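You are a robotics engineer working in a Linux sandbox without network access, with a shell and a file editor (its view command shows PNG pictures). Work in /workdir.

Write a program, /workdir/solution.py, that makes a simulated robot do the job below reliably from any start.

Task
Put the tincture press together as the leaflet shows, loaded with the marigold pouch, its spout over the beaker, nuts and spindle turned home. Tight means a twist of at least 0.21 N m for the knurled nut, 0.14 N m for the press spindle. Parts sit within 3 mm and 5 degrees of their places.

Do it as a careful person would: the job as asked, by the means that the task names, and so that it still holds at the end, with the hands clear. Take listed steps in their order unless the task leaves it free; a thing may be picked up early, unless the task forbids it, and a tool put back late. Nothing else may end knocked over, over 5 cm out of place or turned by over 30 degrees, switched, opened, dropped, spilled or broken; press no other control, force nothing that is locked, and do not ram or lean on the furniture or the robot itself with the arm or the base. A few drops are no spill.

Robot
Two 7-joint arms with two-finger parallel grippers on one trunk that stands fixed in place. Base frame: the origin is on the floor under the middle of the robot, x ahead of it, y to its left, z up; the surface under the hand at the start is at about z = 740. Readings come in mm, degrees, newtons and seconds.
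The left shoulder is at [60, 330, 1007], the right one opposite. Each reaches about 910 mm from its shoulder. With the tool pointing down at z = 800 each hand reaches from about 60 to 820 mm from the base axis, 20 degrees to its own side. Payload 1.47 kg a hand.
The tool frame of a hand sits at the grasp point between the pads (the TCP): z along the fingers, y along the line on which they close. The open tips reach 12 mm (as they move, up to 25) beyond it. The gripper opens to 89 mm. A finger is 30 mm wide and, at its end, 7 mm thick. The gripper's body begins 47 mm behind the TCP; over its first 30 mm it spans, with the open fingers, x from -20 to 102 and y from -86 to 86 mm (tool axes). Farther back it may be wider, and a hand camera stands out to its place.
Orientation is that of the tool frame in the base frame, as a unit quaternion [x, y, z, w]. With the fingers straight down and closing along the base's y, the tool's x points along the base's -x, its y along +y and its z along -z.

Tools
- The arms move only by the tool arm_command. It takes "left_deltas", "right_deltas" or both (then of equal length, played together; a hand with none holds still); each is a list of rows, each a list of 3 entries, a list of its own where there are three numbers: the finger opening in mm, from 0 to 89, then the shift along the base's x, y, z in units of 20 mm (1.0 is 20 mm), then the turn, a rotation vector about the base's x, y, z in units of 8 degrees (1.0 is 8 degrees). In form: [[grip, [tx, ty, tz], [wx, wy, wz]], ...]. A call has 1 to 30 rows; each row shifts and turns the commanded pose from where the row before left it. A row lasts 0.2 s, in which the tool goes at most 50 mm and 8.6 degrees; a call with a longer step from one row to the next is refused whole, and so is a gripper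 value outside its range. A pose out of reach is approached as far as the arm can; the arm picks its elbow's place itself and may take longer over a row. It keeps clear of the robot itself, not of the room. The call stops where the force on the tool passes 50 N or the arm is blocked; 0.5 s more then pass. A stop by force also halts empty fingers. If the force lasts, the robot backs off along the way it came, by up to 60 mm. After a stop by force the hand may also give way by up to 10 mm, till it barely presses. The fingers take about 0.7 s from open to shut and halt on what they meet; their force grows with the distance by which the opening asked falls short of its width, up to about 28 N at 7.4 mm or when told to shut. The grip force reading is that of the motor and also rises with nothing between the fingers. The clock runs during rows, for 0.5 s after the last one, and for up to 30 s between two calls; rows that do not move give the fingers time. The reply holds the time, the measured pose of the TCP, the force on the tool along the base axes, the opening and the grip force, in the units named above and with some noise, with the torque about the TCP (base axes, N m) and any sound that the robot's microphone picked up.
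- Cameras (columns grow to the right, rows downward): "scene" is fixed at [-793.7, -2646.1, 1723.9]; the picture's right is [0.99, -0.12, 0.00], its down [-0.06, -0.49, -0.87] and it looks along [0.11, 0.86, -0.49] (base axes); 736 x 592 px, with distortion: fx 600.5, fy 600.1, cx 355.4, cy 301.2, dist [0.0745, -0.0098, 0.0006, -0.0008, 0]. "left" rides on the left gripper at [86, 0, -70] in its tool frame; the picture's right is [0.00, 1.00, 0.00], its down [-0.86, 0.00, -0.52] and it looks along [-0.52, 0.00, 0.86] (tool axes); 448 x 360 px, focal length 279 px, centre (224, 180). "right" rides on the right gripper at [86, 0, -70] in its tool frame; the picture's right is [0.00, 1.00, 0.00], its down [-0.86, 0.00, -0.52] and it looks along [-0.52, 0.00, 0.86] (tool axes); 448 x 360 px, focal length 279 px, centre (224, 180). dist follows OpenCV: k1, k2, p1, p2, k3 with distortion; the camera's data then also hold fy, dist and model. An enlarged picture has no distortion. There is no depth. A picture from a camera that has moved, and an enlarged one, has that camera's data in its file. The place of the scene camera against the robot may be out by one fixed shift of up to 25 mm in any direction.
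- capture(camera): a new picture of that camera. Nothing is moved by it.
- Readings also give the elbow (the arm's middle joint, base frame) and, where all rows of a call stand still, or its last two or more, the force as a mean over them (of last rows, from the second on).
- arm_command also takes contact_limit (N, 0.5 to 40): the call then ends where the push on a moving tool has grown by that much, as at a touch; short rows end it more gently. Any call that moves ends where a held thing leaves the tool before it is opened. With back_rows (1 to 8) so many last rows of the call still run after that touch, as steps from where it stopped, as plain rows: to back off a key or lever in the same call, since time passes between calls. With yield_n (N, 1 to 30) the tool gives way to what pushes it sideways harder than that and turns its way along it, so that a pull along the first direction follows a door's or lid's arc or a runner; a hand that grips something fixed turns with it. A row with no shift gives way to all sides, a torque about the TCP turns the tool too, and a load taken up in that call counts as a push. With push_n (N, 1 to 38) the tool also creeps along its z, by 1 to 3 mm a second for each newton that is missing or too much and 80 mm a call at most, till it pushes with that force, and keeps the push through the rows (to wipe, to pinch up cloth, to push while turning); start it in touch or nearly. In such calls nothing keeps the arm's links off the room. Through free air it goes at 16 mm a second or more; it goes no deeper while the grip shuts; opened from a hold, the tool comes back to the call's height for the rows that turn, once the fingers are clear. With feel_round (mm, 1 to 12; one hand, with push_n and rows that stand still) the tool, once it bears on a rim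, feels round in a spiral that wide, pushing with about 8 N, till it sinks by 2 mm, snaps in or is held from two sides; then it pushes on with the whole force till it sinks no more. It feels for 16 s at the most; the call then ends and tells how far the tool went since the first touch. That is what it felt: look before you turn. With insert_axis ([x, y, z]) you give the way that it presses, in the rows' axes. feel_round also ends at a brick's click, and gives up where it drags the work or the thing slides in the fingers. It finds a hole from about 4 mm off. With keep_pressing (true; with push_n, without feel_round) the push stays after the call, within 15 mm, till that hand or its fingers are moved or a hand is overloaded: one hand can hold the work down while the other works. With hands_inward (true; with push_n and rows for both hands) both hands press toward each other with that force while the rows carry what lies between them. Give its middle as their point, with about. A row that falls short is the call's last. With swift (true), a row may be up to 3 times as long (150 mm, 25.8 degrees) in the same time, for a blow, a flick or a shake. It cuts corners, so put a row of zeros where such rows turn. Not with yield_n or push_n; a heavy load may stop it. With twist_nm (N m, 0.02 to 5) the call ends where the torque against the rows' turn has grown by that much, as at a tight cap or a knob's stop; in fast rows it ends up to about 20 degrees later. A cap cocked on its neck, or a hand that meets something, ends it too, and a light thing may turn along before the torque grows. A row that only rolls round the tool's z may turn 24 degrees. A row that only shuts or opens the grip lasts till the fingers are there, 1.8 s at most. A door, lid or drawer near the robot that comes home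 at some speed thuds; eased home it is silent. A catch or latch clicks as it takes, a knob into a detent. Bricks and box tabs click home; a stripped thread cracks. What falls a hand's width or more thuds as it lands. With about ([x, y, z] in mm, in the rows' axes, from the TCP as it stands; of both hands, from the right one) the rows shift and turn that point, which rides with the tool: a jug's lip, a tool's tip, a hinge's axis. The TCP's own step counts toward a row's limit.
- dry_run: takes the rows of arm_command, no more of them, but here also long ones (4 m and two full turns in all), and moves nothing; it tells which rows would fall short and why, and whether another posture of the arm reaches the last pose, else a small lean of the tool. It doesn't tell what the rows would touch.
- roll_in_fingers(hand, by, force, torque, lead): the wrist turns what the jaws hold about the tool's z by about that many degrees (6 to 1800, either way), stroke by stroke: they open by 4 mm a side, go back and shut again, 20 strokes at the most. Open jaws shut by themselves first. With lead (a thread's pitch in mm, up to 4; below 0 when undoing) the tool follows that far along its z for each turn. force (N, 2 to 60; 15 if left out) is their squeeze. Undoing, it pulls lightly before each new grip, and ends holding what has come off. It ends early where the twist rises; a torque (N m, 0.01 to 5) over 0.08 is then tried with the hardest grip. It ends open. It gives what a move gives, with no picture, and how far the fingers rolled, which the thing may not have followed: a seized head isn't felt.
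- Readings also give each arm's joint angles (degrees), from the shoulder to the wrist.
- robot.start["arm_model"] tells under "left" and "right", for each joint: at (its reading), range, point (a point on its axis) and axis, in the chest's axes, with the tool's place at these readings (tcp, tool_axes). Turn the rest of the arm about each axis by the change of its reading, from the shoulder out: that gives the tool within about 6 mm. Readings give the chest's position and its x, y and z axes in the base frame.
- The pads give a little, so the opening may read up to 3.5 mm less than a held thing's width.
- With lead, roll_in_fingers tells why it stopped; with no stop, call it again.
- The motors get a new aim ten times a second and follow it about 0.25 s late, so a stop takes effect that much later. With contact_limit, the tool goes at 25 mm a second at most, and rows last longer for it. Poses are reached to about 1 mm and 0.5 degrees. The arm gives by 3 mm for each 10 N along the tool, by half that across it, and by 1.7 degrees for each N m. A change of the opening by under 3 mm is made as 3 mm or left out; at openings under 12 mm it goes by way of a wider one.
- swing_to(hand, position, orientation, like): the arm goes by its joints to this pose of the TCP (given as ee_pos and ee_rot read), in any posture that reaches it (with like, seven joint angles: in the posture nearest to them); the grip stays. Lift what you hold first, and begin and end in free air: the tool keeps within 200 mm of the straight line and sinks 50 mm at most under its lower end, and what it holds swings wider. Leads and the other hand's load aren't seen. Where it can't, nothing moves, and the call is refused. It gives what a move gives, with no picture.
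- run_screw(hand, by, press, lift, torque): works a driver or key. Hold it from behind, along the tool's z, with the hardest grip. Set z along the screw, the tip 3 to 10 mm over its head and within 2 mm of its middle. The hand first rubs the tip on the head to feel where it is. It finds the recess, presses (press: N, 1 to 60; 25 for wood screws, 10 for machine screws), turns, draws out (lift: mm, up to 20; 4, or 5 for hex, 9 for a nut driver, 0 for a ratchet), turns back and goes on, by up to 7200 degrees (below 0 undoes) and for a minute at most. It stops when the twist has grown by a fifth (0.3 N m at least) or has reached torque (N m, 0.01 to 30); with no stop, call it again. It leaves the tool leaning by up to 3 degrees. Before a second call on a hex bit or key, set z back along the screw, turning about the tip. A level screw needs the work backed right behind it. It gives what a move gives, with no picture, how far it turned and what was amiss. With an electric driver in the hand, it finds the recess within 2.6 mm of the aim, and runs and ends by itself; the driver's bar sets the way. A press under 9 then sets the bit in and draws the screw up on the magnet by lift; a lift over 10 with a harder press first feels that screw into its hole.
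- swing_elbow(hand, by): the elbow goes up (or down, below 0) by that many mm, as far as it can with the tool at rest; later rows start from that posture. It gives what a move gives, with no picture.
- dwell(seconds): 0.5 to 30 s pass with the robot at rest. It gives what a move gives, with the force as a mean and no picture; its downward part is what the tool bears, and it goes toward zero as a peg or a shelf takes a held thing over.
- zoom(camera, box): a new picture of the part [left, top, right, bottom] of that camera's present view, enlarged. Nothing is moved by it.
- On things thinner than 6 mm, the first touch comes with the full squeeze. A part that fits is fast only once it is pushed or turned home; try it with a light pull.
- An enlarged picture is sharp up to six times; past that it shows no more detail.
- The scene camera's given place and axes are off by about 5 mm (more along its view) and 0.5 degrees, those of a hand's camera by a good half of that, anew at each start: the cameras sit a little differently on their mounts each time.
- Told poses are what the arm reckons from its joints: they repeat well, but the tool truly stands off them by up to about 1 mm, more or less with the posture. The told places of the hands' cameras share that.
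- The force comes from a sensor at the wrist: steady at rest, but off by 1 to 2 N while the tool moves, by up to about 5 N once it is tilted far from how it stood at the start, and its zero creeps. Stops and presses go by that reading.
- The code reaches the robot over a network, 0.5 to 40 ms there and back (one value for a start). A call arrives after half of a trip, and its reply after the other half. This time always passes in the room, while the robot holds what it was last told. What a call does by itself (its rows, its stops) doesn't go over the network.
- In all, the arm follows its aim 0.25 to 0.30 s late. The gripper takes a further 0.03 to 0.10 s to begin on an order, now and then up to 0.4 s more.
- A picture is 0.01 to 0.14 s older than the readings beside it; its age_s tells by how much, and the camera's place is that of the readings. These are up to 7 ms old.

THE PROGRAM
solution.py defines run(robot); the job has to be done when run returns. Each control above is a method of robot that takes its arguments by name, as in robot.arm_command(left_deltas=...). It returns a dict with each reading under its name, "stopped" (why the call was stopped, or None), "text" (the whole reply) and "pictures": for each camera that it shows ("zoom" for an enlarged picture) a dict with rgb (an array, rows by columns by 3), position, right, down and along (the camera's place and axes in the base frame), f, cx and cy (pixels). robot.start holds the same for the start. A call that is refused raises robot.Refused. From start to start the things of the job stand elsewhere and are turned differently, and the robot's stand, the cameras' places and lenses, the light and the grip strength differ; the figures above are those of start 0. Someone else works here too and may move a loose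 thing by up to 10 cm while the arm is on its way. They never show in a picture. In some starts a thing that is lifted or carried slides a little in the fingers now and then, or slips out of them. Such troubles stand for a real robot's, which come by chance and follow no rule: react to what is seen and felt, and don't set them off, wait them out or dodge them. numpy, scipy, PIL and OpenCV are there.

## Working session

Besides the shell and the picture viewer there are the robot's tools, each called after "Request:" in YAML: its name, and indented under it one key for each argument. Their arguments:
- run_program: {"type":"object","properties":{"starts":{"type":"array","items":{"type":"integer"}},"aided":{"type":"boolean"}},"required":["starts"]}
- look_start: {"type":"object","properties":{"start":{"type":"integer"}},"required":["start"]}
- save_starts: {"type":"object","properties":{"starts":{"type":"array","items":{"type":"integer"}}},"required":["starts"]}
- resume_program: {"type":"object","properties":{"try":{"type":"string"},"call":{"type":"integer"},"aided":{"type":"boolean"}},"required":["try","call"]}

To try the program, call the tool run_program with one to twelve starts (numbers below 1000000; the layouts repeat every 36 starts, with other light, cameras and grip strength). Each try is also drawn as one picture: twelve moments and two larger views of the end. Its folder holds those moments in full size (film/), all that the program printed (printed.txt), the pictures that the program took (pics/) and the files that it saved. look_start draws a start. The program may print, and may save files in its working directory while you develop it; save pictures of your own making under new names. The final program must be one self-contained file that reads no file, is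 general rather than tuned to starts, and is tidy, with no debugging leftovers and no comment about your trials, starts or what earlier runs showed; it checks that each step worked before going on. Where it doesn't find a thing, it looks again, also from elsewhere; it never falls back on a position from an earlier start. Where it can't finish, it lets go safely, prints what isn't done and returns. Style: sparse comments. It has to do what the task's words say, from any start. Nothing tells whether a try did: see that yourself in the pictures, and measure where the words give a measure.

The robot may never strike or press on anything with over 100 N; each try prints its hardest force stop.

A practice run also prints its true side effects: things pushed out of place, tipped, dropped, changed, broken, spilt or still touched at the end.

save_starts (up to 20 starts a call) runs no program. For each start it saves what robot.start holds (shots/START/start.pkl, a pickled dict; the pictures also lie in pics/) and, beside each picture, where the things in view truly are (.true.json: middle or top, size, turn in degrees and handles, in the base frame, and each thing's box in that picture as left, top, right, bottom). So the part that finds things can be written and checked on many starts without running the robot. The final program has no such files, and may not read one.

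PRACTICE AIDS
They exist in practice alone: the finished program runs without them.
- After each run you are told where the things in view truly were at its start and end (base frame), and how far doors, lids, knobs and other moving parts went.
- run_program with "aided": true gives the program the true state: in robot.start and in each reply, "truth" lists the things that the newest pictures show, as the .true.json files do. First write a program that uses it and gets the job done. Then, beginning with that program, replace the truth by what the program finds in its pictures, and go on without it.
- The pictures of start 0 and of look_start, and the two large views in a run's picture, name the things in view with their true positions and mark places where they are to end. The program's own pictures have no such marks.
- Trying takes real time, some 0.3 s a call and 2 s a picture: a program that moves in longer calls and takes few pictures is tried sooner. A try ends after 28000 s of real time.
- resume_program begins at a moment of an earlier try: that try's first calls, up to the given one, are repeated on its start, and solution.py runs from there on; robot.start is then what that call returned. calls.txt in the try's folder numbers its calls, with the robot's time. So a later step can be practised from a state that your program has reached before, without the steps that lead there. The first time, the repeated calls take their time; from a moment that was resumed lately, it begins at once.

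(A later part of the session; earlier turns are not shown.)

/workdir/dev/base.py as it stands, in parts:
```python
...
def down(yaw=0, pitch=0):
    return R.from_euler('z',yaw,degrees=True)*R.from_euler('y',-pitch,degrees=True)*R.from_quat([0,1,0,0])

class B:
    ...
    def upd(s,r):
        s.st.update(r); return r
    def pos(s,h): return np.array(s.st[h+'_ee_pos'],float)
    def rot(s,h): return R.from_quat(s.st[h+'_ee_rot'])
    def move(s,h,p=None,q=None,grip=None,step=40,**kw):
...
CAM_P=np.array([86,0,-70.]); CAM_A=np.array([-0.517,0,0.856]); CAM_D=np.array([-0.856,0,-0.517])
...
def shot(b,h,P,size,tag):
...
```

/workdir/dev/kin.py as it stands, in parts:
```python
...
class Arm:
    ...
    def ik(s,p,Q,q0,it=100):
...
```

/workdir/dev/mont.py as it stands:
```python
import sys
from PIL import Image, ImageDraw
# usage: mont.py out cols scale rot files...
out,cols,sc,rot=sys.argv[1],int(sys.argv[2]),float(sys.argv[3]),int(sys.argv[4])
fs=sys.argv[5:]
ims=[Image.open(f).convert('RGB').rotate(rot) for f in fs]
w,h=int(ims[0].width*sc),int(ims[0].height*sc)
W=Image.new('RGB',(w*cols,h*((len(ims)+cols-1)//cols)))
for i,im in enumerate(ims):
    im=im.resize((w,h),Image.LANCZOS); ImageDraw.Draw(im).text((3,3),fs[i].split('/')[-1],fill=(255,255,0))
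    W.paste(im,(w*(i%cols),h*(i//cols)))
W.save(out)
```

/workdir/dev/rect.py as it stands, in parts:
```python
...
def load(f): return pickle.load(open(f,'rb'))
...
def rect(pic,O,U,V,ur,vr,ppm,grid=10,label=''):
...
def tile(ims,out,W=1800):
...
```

Request:
run_program:
  starts: [0]

```text
start 0: the program ran to its end; ended at 50 s after 31 calls; force stops 0; side effects: none; picture: runs/010_start0/film.png
truly, at the start (base frame, mm): small beaker middle [364.0, -181.0, 759.0], turned 38.0 degrees; juice pan middle [467.0, 150.0, 750.0], turned 100.0 degrees; drain plate middle [678.0, -17.0, 746.0], turned -45.0 degrees; press basket middle [716.0, 262.0, 771.0], turned 30.0 degrees; marigold pouch middle [698.0, 383.0, 761.0], turned 99.0 degrees; pressing plate middle [621.0, 145.0, 752.0], turned -169.0 degrees; spacer tube middle [588.0, -255.0, 804.0], turned -90.0 degrees; spacer tube middle [588.0, -310.0, 804.0], turned -90.0 degrees; crossbar middle [448.0, -281.0, 752.0], turned -161.0 degrees; handwheel middle [456.0, -390.0, 750.0], turned 27.0 degrees; knurled nut middle [368.0, -119.0, 748.0], turned 78.0 degrees; knurled nut middle [713.0, -344.0, 748.0], turned -61.0 degrees; press spindle middle [588.0, -380.0, 802.0], turned -90.0 degrees; press base middle [526.0, -80.0, 846.0], turned -90.0 degrees
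truly, at the end (base frame, mm): small beaker middle [364.0, -181.0, 759.0], turned 38.0 degrees; juice pan middle [467.0, 150.0, 750.0], turned 100.0 degrees; drain plate middle [678.0, -17.0, 746.0], turned -45.0 degrees; press basket middle [716.0, 262.0, 771.0], turned 30.0 degrees; marigold pouch middle [698.0, 383.0, 761.0], turned 99.0 degrees; pressing plate middle [621.0, 145.0, 752.0], turned -169.0 degrees; spacer tube middle [588.0, -255.0, 804.0], turned -90.0 degrees; spacer tube middle [588.0, -310.0, 804.0], turned -90.0 degrees; crossbar middle [448.0, -281.0, 752.0], turned -161.0 degrees; handwheel middle [456.0, -390.0, 750.0], turned 27.0 degrees; knurled nut middle [368.0, -119.0, 748.0], turned 78.0 degrees; knurled nut middle [713.0, -344.0, 748.0], turned -61.0 degrees; press spindle middle [588.0, -380.0, 802.0], turned -90.0 degrees; sage jar middle [891.0, 426.0, 805.0], turned -88.0 degrees; press base middle [526.0, -80.0, 846.0], turned -90.0 degrees
left [ -0.  -16.5  -0.  128.4   0.   68.1  -0. ] 0.0 [0.1, -16.5, -0.2, 128.4, 0.0, 68.0, -0.1] [450.0, 330.4, 1000.1] 3.5 None
right [ 18.4 -11.8   0.  102.7   0.   89.1 108.4] 0.0 [18.1, -11.6, 0.3, 102.6, 0.0, 89.1, 108.2] [450.6, -200.1, 1129.6] 5.8 None
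side [ 448.8 -179.9 1111. ] [17.0, -16.9, -21.9, 125.7, 53.6, 81.5, 72.0]
arm [ 448.8 -179.9 1111. ] [17.0, -16.9, -21.9, 125.7, 53.6, 81.5, 72.0]
front89 [ 448.7 -180.1 1110.9] [17.0, -16.9, -21.9, 125.7, 53.5, 81.5, 72.0]
front56 [ 448.7 -180.1 1110.9] [17.0, -16.9, -21.9, 125.7, 53.5, 81.5, 72.0]
front28 [ 448.7 -180.1 1110.9] [17.0, -16.9, -21.9, 125.7, 53.5, 81.5, 72.0]
front3 [ 448.7 -180.1 1110.9] [17.0, -16.9, -21.9, 125.7, 53.5, 81.5, 72.0]
right [-10.2 -15.2  -0.  127.3   0.   67.9 -10.2] 0.0 [-9.7, -15.2, -0.4, 127.3, 0.0, 67.8, -10.1] [450.2, -400.1, 1000.3] 23.7 None
[600, 200, 1000] [599.9, 199.1, 1000.0] [6.9, 8.0, 7.5, 104.6, -2.1, 57.7, 5.5] [ 13.8   7.8   0.  104.8  -0.8  57.4   4.1] 25.3 [-0.4 -0.7  0. ]
[700, 20, 1020] [700.2, 21.6, 1019.8] [17.1, 29.2, 11.9, 78.5, -9.1, 47.9, 6.0] [25.9 29.   0.  78.1 -0.5 47.9  1.2] 27.1 [-0.1 -0.1 -0.3]
[720, 300, 850] [719.5, 298.2, 849.8] [0.3, 31.8, 2.8, 100.5, -4.0, 27.7, 5.4] [  2.7  31.8   0.  100.3  -2.   27.9   4.4] 29.4 [ 0.2  0.2 -0.1]
[400, 330, 850] [399.5, 331.2, 849.4] [-1.9, -24.2, 2.5, 170.1, 1.6, 14.1, -0.8] [ -0.  -24.2  -0.  170.    0.   14.2  -0. ] 31.8 [ 0.2 -0.3  0.2]
[400, 330, 850] [400.7, 329.5, 850.8] [-33.1, -24.5, 44.5, 160.5, -3.2, 30.1, 72.2] [  7.5 -17.5   0.  158.7 -33.   35.4  94.1] 33.9 [-0.3 -0.  -0.2]
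[400, 330, 850] [400.6, 330.3, 848.7] [30.1, -23.0, -40.8, 160.6, 7.3, 29.7, -75.7] [ -7.5 -17.5  -0.  158.7  33.   35.4 -94.1] 37.5 [-0.   0.1  0.3]
[400, 330, 850] [400.2, 329.8, 851.2] [10.7, -14.4, -11.2, 152.9, -3.8, 41.1, 3.3] [ -0.  -13.9  -0.  152.8   0.   41.1  -0. ] 39.6 [-0.1  0.5 -0.3]
[650, 330, 1000] [649.6, 330.1, 999.1] [10.3, 8.4, -10.8, 108.2, 2.1, 43.9, -1.7] [ -0.    8.1   0.  108.5   0.   43.4  -0. ] 41.9 [ 0.1 -0.2  0.3]
[650, 330, 1000] [650.1, 330.0, 1000.6] [21.2, 16.1, -17.0, 95.7, -15.9, 60.9, 72.2] [  6.3  15.8  -0.   95.1 -20.7  62.4  74.9] 44.1 [-0.1  0.   0.3]
[650, 330, 1000] [649.4, 329.4, 1000.4] [-3.2, 15.8, -3.4, 94.9, 21.1, 62.9, -75.3] [ -6.3  15.8   0.   95.1  20.7  62.4 -74.9] 47.9 [-0.2  0.5 -0.2]
[650, 330, 1000] [650.7, 331.3, 1000.8] [8.6, 8.2, -9.2, 108.5, 2.4, 43.3, -1.7] [ -0.    8.1   0.  108.5   0.   43.4  -0. ] 50.0 [-0.3 -0.7 -0.7]
```

```bash
cd /workdir && python3 - <<'EOF'
import sys; sys.path.insert(0,'dev')
from rect import *
D='runs/010_start0/'
O=[450,330,1000]
ims=[rect(load(D+'side.pkl'),O,[1,0,0],[0,0,1],(-70,120),(-35,190),2.3,label='side')]
for g in (89,56,3): ims.append(rect(load(D+f'front{g}.pkl'),O,[1,0,0],[0,0,1],(-95,95),(-35,190),2.3,label=f'g{g}'))
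ims.append(rect(load(D+'arm.pkl'),O,[1,0,0],[0,0,1],(-420,130),(-35,380),1.6,50,label='arm'))
tile(ims,'/tmp/m.png')
EOF
```

```text
(no output)
```

View /tmp/m.png

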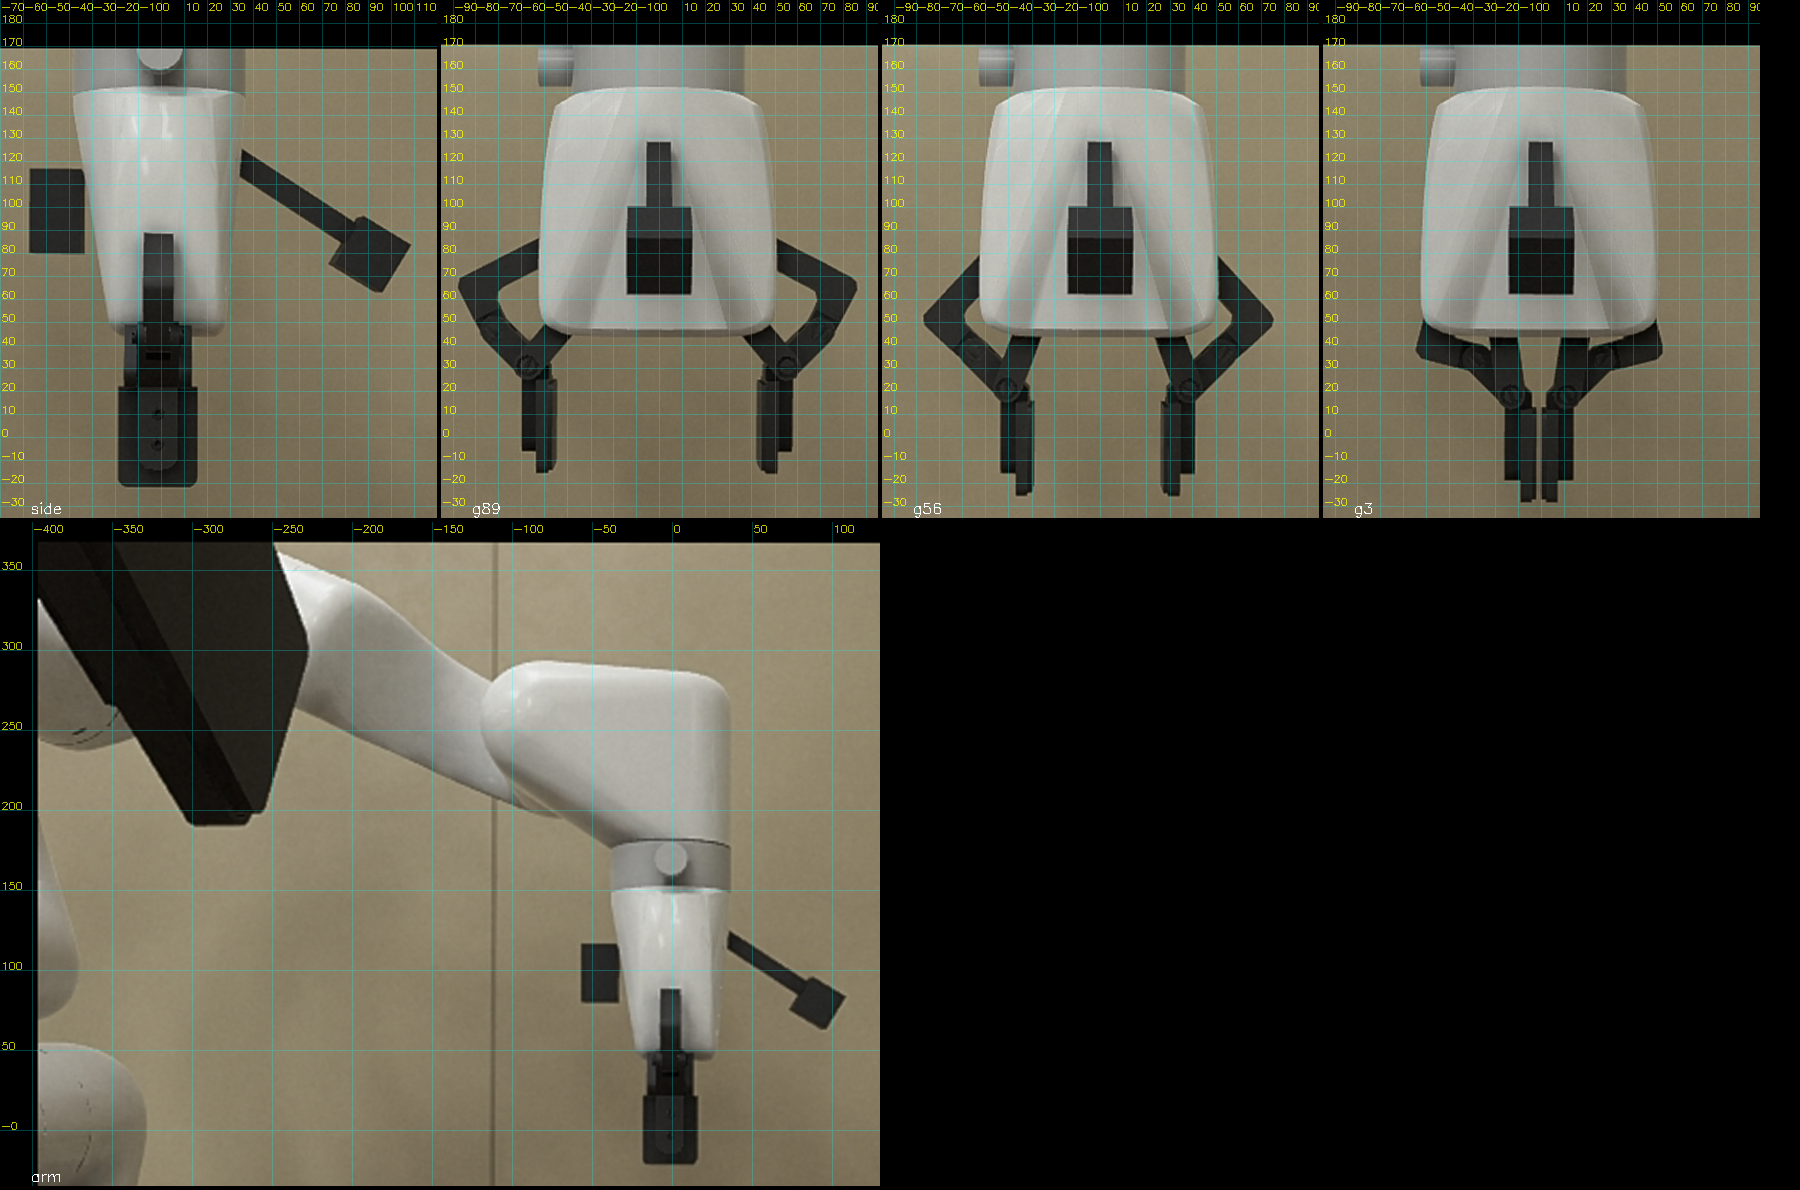

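```bash
cd /workdir && cat > dev/exp.py <<'EOF'
def ori(yaw,tilt): return down(yaw+180,-tilt)
class X(B):
    def __init__(s,robot,start=None):
        B.__init__(s,robot)
        s.A={h:Arm(start or robot.start,h) for h in('left','right')}
    def sw(s,h,p,q):
        j,e=s.A[h].ik(np.array(p,float),q.as_matrix(),[0,0,0,110,0,70,0])
        return s.upd(s.r.swing_to(hand=h,position=list(map(float,p)),orientation=list(map(float,q.as_quat())),like=list(map(float,j))))
    def rows(s,h,rows,tag='',**kw):
        r=s.upd(s.r.arm_command(**{h+'_deltas':[[float(g),[float(x)/20 for x in d],[float(x)/8 for x in w]] for g,d,w in rows]},**kw))
        s.show(h,tag,r); return r
    def show(s,h,tag,r):
        e=(s.rot(h)*R.from_quat([1,0,0,0]).inv()).as_euler('ZYX',degrees=True).round(2)
        extra=[l for l in r['text'].split('\n') if not l.startswith(('left_','right_','clock','chest','left joints','right joints'))]
        print(tag,r['clock'],r[h+'_ee_pos'],e,'F',r[h+'_contact_force'],'T',r[h+'_wrist_torque'],'g',r[h+'_finger_gap'],r[h+'_grasp_force'],extra)
    def fine(s,h,p,q,n=3):
        for i in range(n):
            d=np.array(p)-s.pos(h); w=(q*s.rot(h).inv()).as_rotvec(degrees=True)
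            s.rows(h,[(s.grip[h],d,w)],'fine')
Z=[0,0,0]
EOF
cat dev/base.py dev/kin.py dev/exp.py > solution.py; cat >> solution.py <<'EOF'
def run(robot):
    b=X(robot); h='right'
    b.sw('left',[350,450,1080],ori(20,0))
    q=ori(90,0)
    b.sw(h,[368,-119,950],q)
    b.move(h,[368,-119,800],q,grip=45); b.show(h,'arr',b.st)
    for i in range(3): b.rows(h,[(45,Z,Z)],'zero')
    for i in range(4): b.rows(h,[(45,[0.2,0,0],Z)],'x+.2')
    for i in range(4): b.rows(h,[(45,[-0.2,0,0],Z)],'x-.2')
    b.rows(h,[(45,[10,10,0],Z)],'+10'); b.rows(h,[(45,[-10,-10,0],Z)],'-10')
    b.rows(h,[(45,[40,0,0],Z)]*3,'+120'); b.rows(h,[(45,Z,Z)],'zero'); b.rows(h,[(45,[-40,0,0],Z)]*3,'-120');b.rows(h,[(45,Z,Z)],'zero')
    b.fine(h,[368,-119,800],q)
    b.move(h,[368,-119,769.5],q); b.fine(h,[368,-119,769.5],q,1)
    b.grip[h]=0; b.rows(h,[(0,Z,Z)],'close'); b.rows(h,[(0,Z,Z)]*3,'still')
    b.move(h,[368,-119,1010],q); b.rows(h,[(0,Z,Z)]*3,'still')
    b.move(h,[550,-152,1010],q)
    b.move(h,[550,-152,990],q); b.fine(h,[550,-152,990],q,2)
    robot.capture(camera=h)
    shot(b,h,[550,-152,955],60,'hover')
    b.rows(h,[(0,[0,0,-1],Z)]*25,'down',contact_limit=3)
    b.rows(h,[(0,Z,Z)]*3,'still')
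    shot(b,h,[550,-152,955],60,'touch')
    for i in range(6):
        b.rows(h,[(0,[0,0,-0.05],[0,0,-15])]*2,'turn')
    shot(b,h,[550,-152,955],60,'turned')
    b.rows(h,[(0,[0,0,0.5],Z)]*4+[(0,Z,Z)]*2,'pull')
    b.rows(h,[(0,[0,0,-0.5],Z)]*4+[(0,Z,Z)]*2,'back')
    for k in range(2):
        r=b.upd(robot.roll_in_fingers(hand=h,by=720,force=20,torque=0.25,lead=1.25)); b.show(h,'roll',r)
        shot(b,h,[550,-152,955],60,f'rolled{k}')
    print([t for t in r['truth'] if 'nut' in t['name']])
EOF
```

```text
(no output)
```

Request:
run_program:
  starts: [0]
  aided: true

```text
start 0: the program ran to its end; ended at 57 s after 51 calls; force stops 0; side effects: none; picture: runs/011_start0/film.png
truly, at the start (base frame, mm): small beaker middle [364.0, -181.0, 759.0], turned 38.0 degrees; juice pan middle [467.0, 150.0, 750.0], turned 100.0 degrees; drain plate middle [678.0, -17.0, 746.0], turned -45.0 degrees; press basket middle [716.0, 262.0, 771.0], turned 30.0 degrees; marigold pouch middle [698.0, 383.0, 761.0], turned 99.0 degrees; pressing plate middle [621.0, 145.0, 752.0], turned -169.0 degrees; spacer tube middle [588.0, -255.0, 804.0], turned -90.0 degrees; spacer tube middle [588.0, -310.0, 804.0], turned -90.0 degrees; crossbar middle [448.0, -281.0, 752.0], turned -161.0 degrees; handwheel middle [456.0, -390.0, 750.0], turned 27.0 degrees; knurled nut middle [368.0, -119.0, 748.0], turned 78.0 degrees; knurled nut middle [713.0, -344.0, 748.0], turned -61.0 degrees; press spindle middle [588.0, -380.0, 802.0], turned -90.0 degrees; press base middle [526.0, -80.0, 846.0], turned -90.0 degrees
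truly, at the end (base frame, mm): small beaker middle [364.0, -181.0, 759.0], turned 38.0 degrees; juice pan middle [467.0, 150.0, 750.0], turned 100.0 degrees; drain plate middle [678.0, -17.0, 746.0], turned -45.0 degrees; press basket middle [716.0, 262.0, 771.0], turned 30.0 degrees; marigold pouch middle [698.0, 383.0, 761.0], turned 99.0 degrees; pressing plate middle [621.0, 145.0, 752.0], turned -169.0 degrees; spacer tube middle [588.0, -255.0, 804.0], turned -90.0 degrees; spacer tube middle [588.0, -310.0, 804.0], turned -90.0 degrees; crossbar middle [448.0, -281.0, 752.0], turned -161.0 degrees; handwheel middle [456.0, -390.0, 750.0], turned 27.0 degrees; knurled nut middle [392.0, -47.0, 748.0], turned 77.0 degrees; knurled nut middle [713.0, -344.0, 748.0], turned -61.0 degrees; press spindle middle [588.0, -380.0, 802.0], turned -90.0 degrees; press base middle [526.0, -80.0, 846.0], turned -90.0 degrees; leaflet middle [854.0, -126.0, 873.0], turned -90.0 degrees
09, 0.01] g 0.0 23.2 []
fine 38.8 [549.8, -152.0, 989.9] [ 9.016e+01  8.000e-02 -8.000e-02] F [-0.5, 0.1, 0.2] T [-0.02, -0.07, 0.01] g 0.0 22.1 []
hover [ 549.8 -152.   989.9] [26.5, 9.0, -7.0, 102.3, 1.1, 68.7, -71.1]
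down 43.0 [550.2, -152.2, 974.8] [90.16  0.16  0.  ] F [-1.3, 0.2, 0.7] T [-0.05, -0.13, 0.01] g 0.0 23.1 ["stopped in row 18 (right hand): the force on the tool changed by as much as was asked; the commanded pose now lies on the row's line, as far along as the tool got"]
still 44.1 [550.3, -152.2, 974.9] [ 9.016e+01  8.000e-02 -8.000e-02] F [-0.9, 0.1, 0.4] T [-0.02, -0.12, 0.01] g 0.0 22.7 []
touch [ 550.3 -152.2  974.9] [26.3, 9.6, -6.9, 104.0, 1.2, 66.4, -71.1]
turn 45.1 [550.2, -151.9, 975.0] [60.    0.06 -0.1 ] F [-0.9, -0.1, 0.5] T [-0.02, -0.13, 0.01] g 0.0 23.1 []
turn 46.0 [550.3, -151.9, 975.0] [30.13 -0.39  0.13] F [-1.6, 0.1, 2.2] T [-0.05, -0.07, -0.01] g 0.0 22.5 []
turn 47.0 [550.1, -151.8, 974.9] [ 0.11 -0.11  0.11] F [-1.3, -0.1, 2.9] T [-0.01, -0.11, 0.01] g 0.0 22.4 []
turn 48.0 [550.0, -151.8, 974.9] [-30.13  -0.16   0.28] F [-0.7, 0.2, 2.9] T [0.03, -0.05, 0.02] g 0.0 22.9 []
turn 48.9 [549.9, -151.7, 975.0] [-6.016e+01  2.000e-02  2.600e-01] F [-1.0, 0.1, 3.1] T [0.0, -0.1, 0.0] g 0.0 22.7 []
turn 49.8 [549.9, -151.2, 974.7] [-90.     0.     0.16] F [-2.4, 0.4, 3.7] T [-0.03, 0.01, 0.02] g 0.0 22.7 []
turned [ 549.9 -151.2  974.7] [35.5, 9.8, -16.6, 104.2, 2.9, 66.2, 108.0]
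pull 51.6 [550.5, -152.4, 975.5] [-8.992e+01 -8.000e-02  2.400e-01] F [-0.6, 0.4, 0.1] T [-0.07, -0.09, 0.0] g 0.0 22.5 []
back 53.3 [550.5, -152.3, 975.0] [-89.92  -0.     0.16] F [-1.1, -0.2, 2.7] T [0.0, -0.09, -0.01] g 0.0 22.6 []
roll 55.3 [550.4, -152.3, 975.0] [-8.992e+01 -8.000e-02  2.400e-01] F [-0.6, 0.0, 0.1] T [0.0, -0.1, 0.01] g 0.0 23.2 ['fingers rolled: 0.0', 'strokes: 0', 'stopped: the jaws are shut, and hold nothing']
rolled0 [ 550.4 -152.3  975. ] [35.4, 9.8, -16.6, 104.1, 2.9, 66.3, 107.7]
roll 57.4 [550.5, -152.3, 975.0] [-89.92  -0.     0.16] F [-0.6, 0.0, 0.2] T [0.0, -0.09, 0.0] g 0.0 22.5 ['fingers rolled: 0.0', 'strokes: 0', 'stopped: the jaws are shut, and hold nothing']
rolled1 [ 550.5 -152.3  975. ] [35.4, 9.8, -16.6, 104.1, 2.9, 66.3, 107.7]
[{'name': 'knurled nut', 'centre': [392.0, -47.0, 748.0], 'size': [28.0, 28.0, 16.0], 'yaw': 77.0, 'tilt': 0, 'foot_top_z': [740.0, 756.0]}, {'name': 'knurled nut', 'centre': [713.0, -344.0, 748.0], 'size': [28.0, 28.0, 16.0], 'yaw': -61.0, 'tilt': 0, 'foot_top_z': [740.0, 756.0]}]
```

```bash
cd /workdir && sed -i 's/e=(s.rot(h)\*R.from_quat(\[1,0,0,0\]).inv()).as_euler(.ZYX.,degrees=True).round(2)/e=(s.rot(h)*R.from_quat([1,0,0,0]).inv()).as_euler("ZYX",degrees=True).round(2).tolist()/' dev/exp.py; head -32 runs/011_start0/printed.txt | cut -c1-170
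cat dev/base.py dev/kin.py dev/exp.py > solution.py; cat >> solution.py <<'EOF'
def run(robot):
    b=X(robot); h='right'
    b.sw('left',[350,450,1080],ori(20,0))
    q=ori(90,0)
    def nut(r): return [t for t in r['truth'] if 'nut' in t['name']][0]['centre']
    b.sw(h,[368,-119,950],q); print(nut(b.st))
    for z in (900,870,840,820,800):
        b.move(h,[368,-119,z],q,grip=45); print(z,nut(b.st))
    x,y,_=nut(robot.capture(camera=h))
    b.move(h,[x,y,800],q)
    b.move(h,[x,y,769.5],q); b.fine(h,[x,y,769.5],q,1)
    b.grip[h]=0; b.rows(h,[(0,Z,Z)],'close'); b.rows(h,[(0,Z,Z)]*3,'still')
    b.move(h,[x,y,1010],q); b.rows(h,[(0,Z,Z)]*3,'still')
    b.move(h,[550,-152,1010],q)
    b.move(h,[550,-152,990],q); b.fine(h,[550,-152,990],q,2)
    print(nut(robot.capture(camera=h)))
    shot(b,h,[550,-152,955],60,'hover')
    b.rows(h,[(0,[0,0,-1],Z)]*25,'down',contact_limit=3)
    b.rows(h,[(0,Z,Z)]*3,'still')
    shot(b,h,[550,-152,955],60,'touch')
    for i in range(6):
        b.rows(h,[(0,[0,0,-0.05],[0,0,-15])]*2,'turn')
    shot(b,h,[550,-152,955],60,'turned')
    b.rows(h,[(0,[0,0,0.5],Z)]*4+[(0,Z,Z)]*2,'pull')
    b.rows(h,[(0,[0,0,-0.5],Z)]*4+[(0,Z,Z)]*2,'back')
    for k in range(2):
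        r=b.upd(robot.roll_in_fingers(hand=h,by=720,force=20,torque=0.25,lead=1.25)); b.show(h,'roll',r)
        shot(b,h,[550,-152,955],60,f'rolled{k}')
    print([t for t in r['truth'] if 'nut' in t['name']])
EOF
```

```text
arr 9.7 [367.1, -119.2, 800.4] [ 9.032e+01 -8.000e-02  8.000e-02] F [-0.2, 0.0, 0.4] T [0.01, -0.03, 0.0] g 44.9 0.1 []
zero 10.4 [367.3, -119.1, 800.7] [ 9.032e+01 -2.400e-01 -8.000e-02] F [-0.2, 0.0, 0.3] T [0.0, -0.02, 0.0] g 44.9 0.1 []
zero 11.2 [367.4, -119.1, 800.8] [ 9.032e+01 -2.400e-01 -8.000e-02] F [-0.3, 0.1, 0.2] T [-0.01, -0.04, 0.0] g 44.9 0.0 []
zero 11.9 [367.4, -119.1, 800.7] [ 9.032e+01 -2.400e-01 -8.000e-02] F [-0.2, 0.0, 0.3] T [0.0, -0.04, 0.01] g 44.9 0.0 []
x+.2 12.7 [368.5, -119.4, 800.6] [ 9.032e+01 -2.400e-01 -8.000e-02] F [-0.5, 0.0, -0.1] T [-0.01, -0.07, 0.01] g 44.9 0.0 []
x+.2 13.4 [368.3, -119.3, 800.5] [ 9.032e+01 -2.400e-01 -8.000e-02] F [-0.6, 0.1, 0.1] T [-0.02, -0.09, 0.01] g 44.9 0.0 []
x+.2 14.1 [368.4, -119.3, 800.5] [ 9.032e+01 -2.400e-01 -8.000e-02] F [-0.5, 0.0, 0.1] T [0.0, -0.08, 0.01] g 44.9 0.1 []
x+.2 14.8 [368.3, -119.3, 800.5] [ 9.032e+01 -2.400e-01 -8.000e-02] F [-0.4, -0.2, 0.1] T [0.02, -0.06, 0.01] g 44.9 0.0 []
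x-.2 15.6 [368.3, -119.3, 800.5] [ 9.032e+01 -2.400e-01 -8.000e-02] F [-0.3, -0.1, 0.1] T [0.0, -0.06, 0.01] g 44.9 0.0 []
x-.2 16.3 [368.3, -119.3, 800.5] [ 9.032e+01 -2.400e-01 -8.000e-02] F [-0.4, 0.0, 0.1] T [-0.01, -0.06, 0.01] g 44.9 0.1 []
x-.2 17.1 [368.3, -119.3, 800.5] [ 9.032e+01 -2.400e-01 -8.000e-02] F [-0.6, -0.2, 0.1] T [0.02, -0.09, 0.0] g 44.9 0.0 []
x-.2 17.8 [368.3, -119.3, 800.5] [ 9.032e+01 -2.400e-01 -8.000e-02] F [-0.5, 0.1, 0.2] T [-0.02, -0.07, 0.01] g 44.9 0.1 []
+10 18.5 [378.0, -109.1, 800.6] [ 9.016e+01 -2.400e-01 -8.000e-02] F [-0.1, -0.2, 0.3] T [0.03, -0.02, 0.01] g 44.9 0.1 []
-10 19.2 [368.0, -119.3, 799.9] [ 9.032e+01 -2.400e-01 -8.000e-02] F [0.0, 0.2, 0.2] T [-0.03, -0.01, 0.0] g 44.9 0.1 []
+120 20.4 [488.2, -119.3, 800.3] [ 9.032e+01 -2.400e-01  8.000e-02] F [-0.3, 0.2, 0.0] T [-0.03, -0.05, 0.0] g 44.9 0.0 []
zero 21.1 [487.9, -119.0, 800.0] [ 9.032e+01 -2.400e-01 -8.000e-02] F [-0.5, 0.0, 0.0] T [-0.01, -0.08, 0.0] g 44.9 0.1 []
-120 23.0 [368.3, -119.3, 800.8] [ 9.032e+01 -2.400e-01 -8.000e-02] F [-0.6, 0.0, 0.1] T [0.0, -0.1, 0.01] g 44.9 0.0 []
zero 24.5 [368.3, -119.2, 800.8] [ 9.032e+01 -2.400e-01 -8.000e-02] F [-0.5, 0.0, 0.2] T [-0.01, -0.08, 0.01] g 44.9 0.1 []
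fine 25.2 [368.3, -118.7, 799.7] [89.84  0.32 -0.  ] F [-1.0, 0.2, 0.0] T [-0.02, -0.14, 0.0] g 44.9 0.1 []
fine 26.0 [367.2, -119.0, 799.7] [ 8.984e+01 -2.400e-01 -8.000e-02] F [-0.5, -0.3, 0.1] T [0.05, -0.08, 0.01] g 44.9 0.1 []
fine 26.7 [368.5, -118.9, 799.7] [90.16  0.32  0.  ] F [-0.7, 0.4, -0.4] T [-0.06, -0.11, 0.0] g 44.9 0.0 []
fine 28.2 [368.2, -119.7, 769.1] [ 8.984e+01 -2.400e-01 -8.000e-02] F [-0.8, -0.4, -0.3] T [0.06, -0.12, 0.01] g 44.9 0.0 []
close 29.3 [368.2, -119.7, 769.1] [89.84  0.32 -0.  ] F [-0.5, 0.0, -0.1] T [0.0, -0.07, 0.01] g 0.0 22.7 []
still 30.5 [368.2, -119.6, 769.1] [89.84  0.32 -0.  ] F [-0.3, 0.0, 0.0] T [0.0, -0.05, 0.01] g 0.0 23.3 []
still 33.5 [367.6, -119.0, 1010.0] [89.84 -0.16  0.  ] F [-0.6, -0.1, -0.1] T [0.01, -0.09, 0.0] g 0.0 22.9 []
fine 38.1 [549.8, -151.9, 989.9] [ 9.016e+01  8.000e-02 -8.000e-02] F [-0.6, 0.1, 0.2] T [-0.02, -0.09, 0.01] g 0.0 23.2 []
fine 38.8 [549.8, -152.0, 989.9] [ 9.016e+01  8.000e-02 -8.000e-02] F [-0.5, 0.1, 0.2] T [-0.02, -0.07, 0.01] g 0.0 22.1 []
hover [ 549.8 -152.   989.9] [26.5, 9.0, -7.0, 102.3, 1.1, 68.7, -71.1]
down 43.0 [550.2, -152.2, 974.8] [90.16  0.16  0.  ] F [-1.3, 0.2, 0.7] T [-0.05, -0.13, 0.01] g 0.0 23.1 ["stopped in row 18 (right hand): the force on the tool changed 
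still 44.1 [550.3, -152.2, 974.9] [ 9.016e+01  8.000e-02 -8.000e-02] F [-0.9, 0.1, 0.4] T [-0.02, -0.12, 0.01] g 0.0 22.7 []
touch [ 550.3 -152.2  974.9] [26.3, 9.6, -6.9, 104.0, 1.2, 66.4, -71.1]
turn 45.1 [550.2, -151.9, 975.0] [60.    0.06 -0.1 ] F [-0.9, -0.1, 0.5] T [-0.02, -0.13, 0.01] g 0.0 23.1 []
```

Request:
run_program:
  starts: [0]
  aided: true

```text
start 0: the program ran to its end; ended at 57 s after 37 calls; force stops 0; side effects: none; picture: runs/012_start0/film.png
truly, at the start (base frame, mm): small beaker middle [364.0, -181.0, 759.0], turned 38.0 degrees; juice pan middle [467.0, 150.0, 750.0], turned 100.0 degrees; drain plate middle [678.0, -17.0, 746.0], turned -45.0 degrees; press basket middle [716.0, 262.0, 771.0], turned 30.0 degrees; marigold pouch middle [698.0, 383.0, 761.0], turned 99.0 degrees; pressing plate middle [621.0, 145.0, 752.0], turned -169.0 degrees; spacer tube middle [588.0, -255.0, 804.0], turned -90.0 degrees; spacer tube middle [588.0, -310.0, 804.0], turned -90.0 degrees; crossbar middle [448.0, -281.0, 752.0], turned -161.0 degrees; handwheel middle [456.0, -390.0, 750.0], turned 27.0 degrees; knurled nut middle [368.0, -119.0, 748.0], turned 78.0 degrees; knurled nut middle [713.0, -344.0, 748.0], turned -61.0 degrees; press spindle middle [588.0, -380.0, 802.0], turned -90.0 degrees; press base middle [526.0, -80.0, 846.0], turned -90.0 degrees
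truly, at the end (base frame, mm): small beaker middle [364.0, -181.0, 759.0], turned 38.0 degrees; juice pan middle [467.0, 150.0, 750.0], turned 100.0 degrees; drain plate middle [678.0, -17.0, 746.0], turned -45.0 degrees; press basket middle [716.0, 262.0, 771.0], turned 30.0 degrees; marigold pouch middle [698.0, 383.0, 761.0], turned 99.0 degrees; pressing plate middle [621.0, 145.0, 752.0], turned -169.0 degrees; spacer tube middle [588.0, -255.0, 804.0], turned -90.0 degrees; spacer tube middle [588.0, -310.0, 804.0], turned -90.0 degrees; crossbar middle [448.0, -281.0, 752.0], turned -161.0 degrees; handwheel middle [456.0, -390.0, 750.0], turned 27.0 degrees; knurled nut middle [429.0, -155.0, 748.0], turned -179.0 degrees; knurled nut middle [713.0, -344.0, 748.0], turned -61.0 degrees; press spindle middle [588.0, -380.0, 802.0], turned -90.0 degrees; press base middle [526.0, -80.0, 846.0], turned -90.0 degrees; leaflet middle [854.0, -126.0, 873.0], turned -90.0 degrees
32, 0.0] F [-0.5, 0.1, -0.3] T [-0.02, -0.09, 0.0] g 27.1 27.7 []
fine 24.3 [549.7, -151.4, 990.3] [90.0, -0.08, 0.41] F [-0.6, 0.5, -0.5] T [-0.07, -0.09, 0.0] g 27.1 27.6 []
[550.0, -152.0, 969.0]
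hover [ 549.7 -151.4  990.3] [26.1, 9.3, -6.7, 101.7, 1.4, 69.3, -71.1]
down 27.4 [550.1, -151.7, 980.7] [90.0, -0.08, 0.41] F [-0.5, 0.0, 0.6] T [-0.02, -0.06, 0.0] g 27.1 28.4 ["stopped in row 13 (right hand): the force on the tool changed by as much as was asked; the commanded pose now lies on the row's line, as far along as the tool got"]
still 28.5 [550.1, -151.7, 980.7] [90.0, -0.08, 0.41] F [-0.8, 0.0, 0.4] T [-0.03, -0.08, 0.0] g 27.1 28.0 []
touch [ 550.1 -151.7  980.7] [26.0, 9.7, -6.6, 102.8, 1.5, 67.9, -71.1]
turn 29.4 [550.2, -152.6, 980.6] [60.16, -0.07, 0.36] F [-0.5, 0.0, 0.0] T [-0.05, -0.11, 0.0] g 27.1 28.2 []
turn 30.4 [549.9, -152.1, 980.7] [30.27, -0.12, 0.44] F [-0.3, 0.2, 0.0] T [0.01, -0.07, 0.0] g 27.1 27.4 []
turn 31.3 [549.8, -152.1, 980.6] [0.23, -0.12, 0.34] F [-0.8, 0.2, 0.2] T [0.01, -0.16, 0.0] g 27.1 27.6 []
turn 32.2 [549.7, -152.3, 980.6] [-30.02, -0.03, -0.11] F [0.2, -0.6, 2.0] T [0.03, -0.15, 0.0] g 27.1 27.6 []
turn 33.2 [549.5, -151.7, 980.6] [-60.1, -0.03, 0.41] F [-0.4, 0.3, 2.8] T [0.04, -0.1, 0.0] g 27.1 28.0 []
turn 34.1 [549.4, -151.6, 980.6] [-90.16, 0.08, 0.41] F [-1.3, 0.5, 3.5] T [0.03, -0.16, 0.01] g 27.1 27.8 []
turned [ 549.4 -151.6  980.6] [35.0, 9.4, -16.1, 103.8, 2.8, 66.9, 108.1]
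pull 35.9 [549.5, -151.4, 981.4] [-89.84, 0.08, 0.24] F [-0.8, -0.1, -0.4] T [0.02, -0.12, 0.01] g 27.1 27.5 []
back 37.6 [549.5, -151.6, 980.6] [-89.84, 0.08, 0.24] F [-0.9, -0.3, 2.3] T [0.01, -0.12, 0.01] g 27.1 28.0 []
roll 55.3 [549.0, -151.7, 977.2] [40.13, 0.01, -0.36] F [-0.7, 0.2, 0.1] T [-0.04, -0.1, 0.0] g 0.0 21.0 ['heard: thud', 'fingers rolled: 50.0', 'strokes: 1', 'stopped: the grip shut on nothing']
rolled0 [ 549.  -151.7  977.2] [24.1, 9.2, -4.2, 104.0, 0.3, 66.6, -20.3]
roll 57.3 [549.0, -151.7, 977.2] [40.13, 0.01, -0.36] F [-0.6, 0.3, 0.1] T [-0.05, -0.1, 0.0] g 0.0 21.1 ['fingers rolled: 0.0', 'strokes: 0', 'stopped: the jaws are shut, and hold nothing']
rolled1 [ 549.  -151.7  977.2] [24.1, 9.2, -4.2, 104.0, 0.3, 66.6, -20.3]
[{'name': 'knurled nut', 'centre': [429.0, -155.0, 748.0], 'size': [28.0, 28.0, 16.0], 'yaw': -179.0, 'tilt': 0, 'foot_top_z': [740.0, 756.0]}, {'name': 'knurled nut', 'centre': [713.0, -344.0, 748.0], 'size': [28.0, 28.0, 16.0], 'yaw': -61.0, 'tilt': 0, 'foot_top_z': [740.0, 756.0]}]
```

```bash
cd /workdir && head -14 runs/012_start0/printed.txt | cut -c1-170; python3 dev/mont.py /tmp/m.png 3 1.2 0 $(ls runs/012_start0/pics/0*_right.png | tail -2) $(ls runs/012_start0/pics/*zoom.png | head -4)
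```

```text
[368.0, -119.0, 748.0]
900 [368.0, -119.0, 748.0]
870 [368.0, -119.0, 748.0]
840 [368.0, -119.0, 748.0]
820 [368.0, -119.0, 748.0]
800 [368.0, -119.0, 748.0]
fine 15.1 [368.2, -118.8, 769.5] [89.84, -0.32, -0.16] F [-0.3, -0.6, 0.0] T [0.09, -0.05, -0.01] g 44.9 0.0 []
close 16.0 [367.5, -119.0, 769.4] [89.84, -0.32, -0.16] F [-0.1, 0.1, 0.0] T [0.0, -0.06, 0.0] g 27.1 28.3 []
still 17.1 [367.4, -119.0, 769.4] [89.84, -0.32, -0.16] F [-0.2, -0.1, 0.1] T [0.02, -0.07, 0.01] g 27.1 28.3 []
still 20.4 [368.2, -119.4, 1010.1] [89.84, -0.08, 0.08] F [-0.1, 0.1, -0.5] T [-0.01, -0.02, 0.0] g 27.1 27.6 []
fine 23.5 [550.6, -151.5, 989.4] [90.0, 0.32, 0.0] F [-0.5, 0.1, -0.3] T [-0.02, -0.09, 0.0] g 27.1 27.7 []
fine 24.3 [549.7, -151.4, 990.3] [90.0, -0.08, 0.41] F [-0.6, 0.5, -0.5] T [-0.07, -0.09, 0.0] g 27.1 27.6 []
[550.0, -152.0, 969.0]
hover [ 549.7 -151.4  990.3] [26.1, 9.3, -6.7, 101.7, 1.4, 69.3, -71.1]
```

View /tmp/m.png

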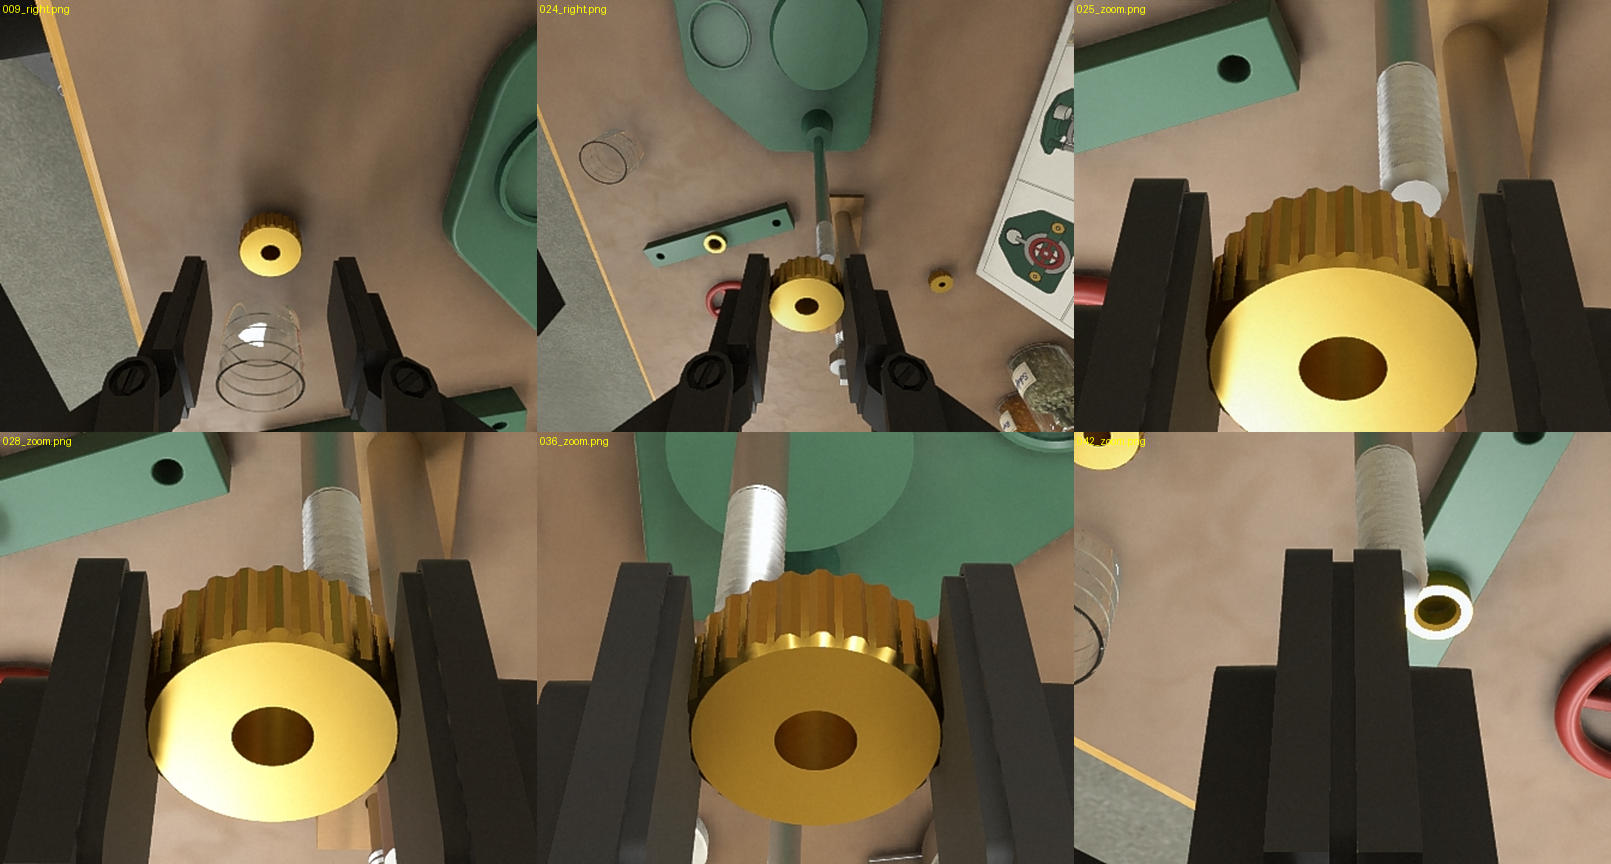

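```bash
cd /workdir && cat >> dev/exp.py <<'EOF'
def keep(b,h,box,tag):
    if box is None: pic=dict(b.r.capture(camera=h)['pictures'][h])
    else: pic=dict(b.r.zoom(camera=h,box=box)['pictures']['zoom'])
    pic['ee_pos']=b.pos(h); pic['ee_rot']=b.rot(h).as_quat(); pic['joints']=b.st[h+'_joint angles']; pic['hand']=h; pic['gap']=b.st[h+'_finger_gap']
    pickle.dump(pic,open(f'{tag}.pkl','wb'))
def aim(P,q,dist,v=0):
    a=CAM_A+v*CAM_D; a/=np.linalg.norm(a)
    return np.array(P,float)-q.apply(a)*dist-q.apply(CAM_P)
EOF
cat dev/base.py dev/kin.py dev/exp.py > solution.py; cat >> solution.py <<'EOF'
def run(robot):
    b=X(robot)
    sp=[t for t in robot.start['truth'] if 'spindle' in t['name']][0]['centre']
    ax=np.array([sp[0]-30,sp[1]+300,800.])
    b.sw('right',[350,-450,1080],ori(-20,0))
    for h,sg in (('left',1),('right',-1)):
        az=np.degrees(np.arctan2(ax[1]-330*sg,ax[0]-60))
        b.sw(h,[400,330*sg,900],ori(0,20))
        for g in (89,50,15):
            b.rows(h,[(g,Z,Z)]); b.rows(h,[(g,Z,Z)]*2)
            if g==89:
                keep(b,h,[0,216,180,360],f'{h}_f{g}a'); keep(b,h,[268,216,448,360],f'{h}_f{g}b')
            else: keep(b,h,[124,199,324,360],f'{h}_f{g}')
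        b.grip[h]=89
        b.move(h,[400,330*sg,1050])
        for k,(yaw,tilt,d) in enumerate(((0,30,330),(60,15,340),(-60,15,340),(120,0,380),(-120,0,380),(145,-20,330),(-145,-20,330),(0,45,330))):
            q=ori(az+yaw,tilt); p=aim(ax-[20,0,0],q,d,-0.1)
            try:
                b.sw(h,p,q); b.rows(h,[(89,Z,Z)]*2,f'v{k}')
                keep(b,h,[84,40,364,265],f'{h}_v{k}')
            except robot.Refused as e: print(k,p,e)
        b.sw(h,[350,450*sg,1080],ori(20*sg,0))
EOF
```

```text
(no output)
```

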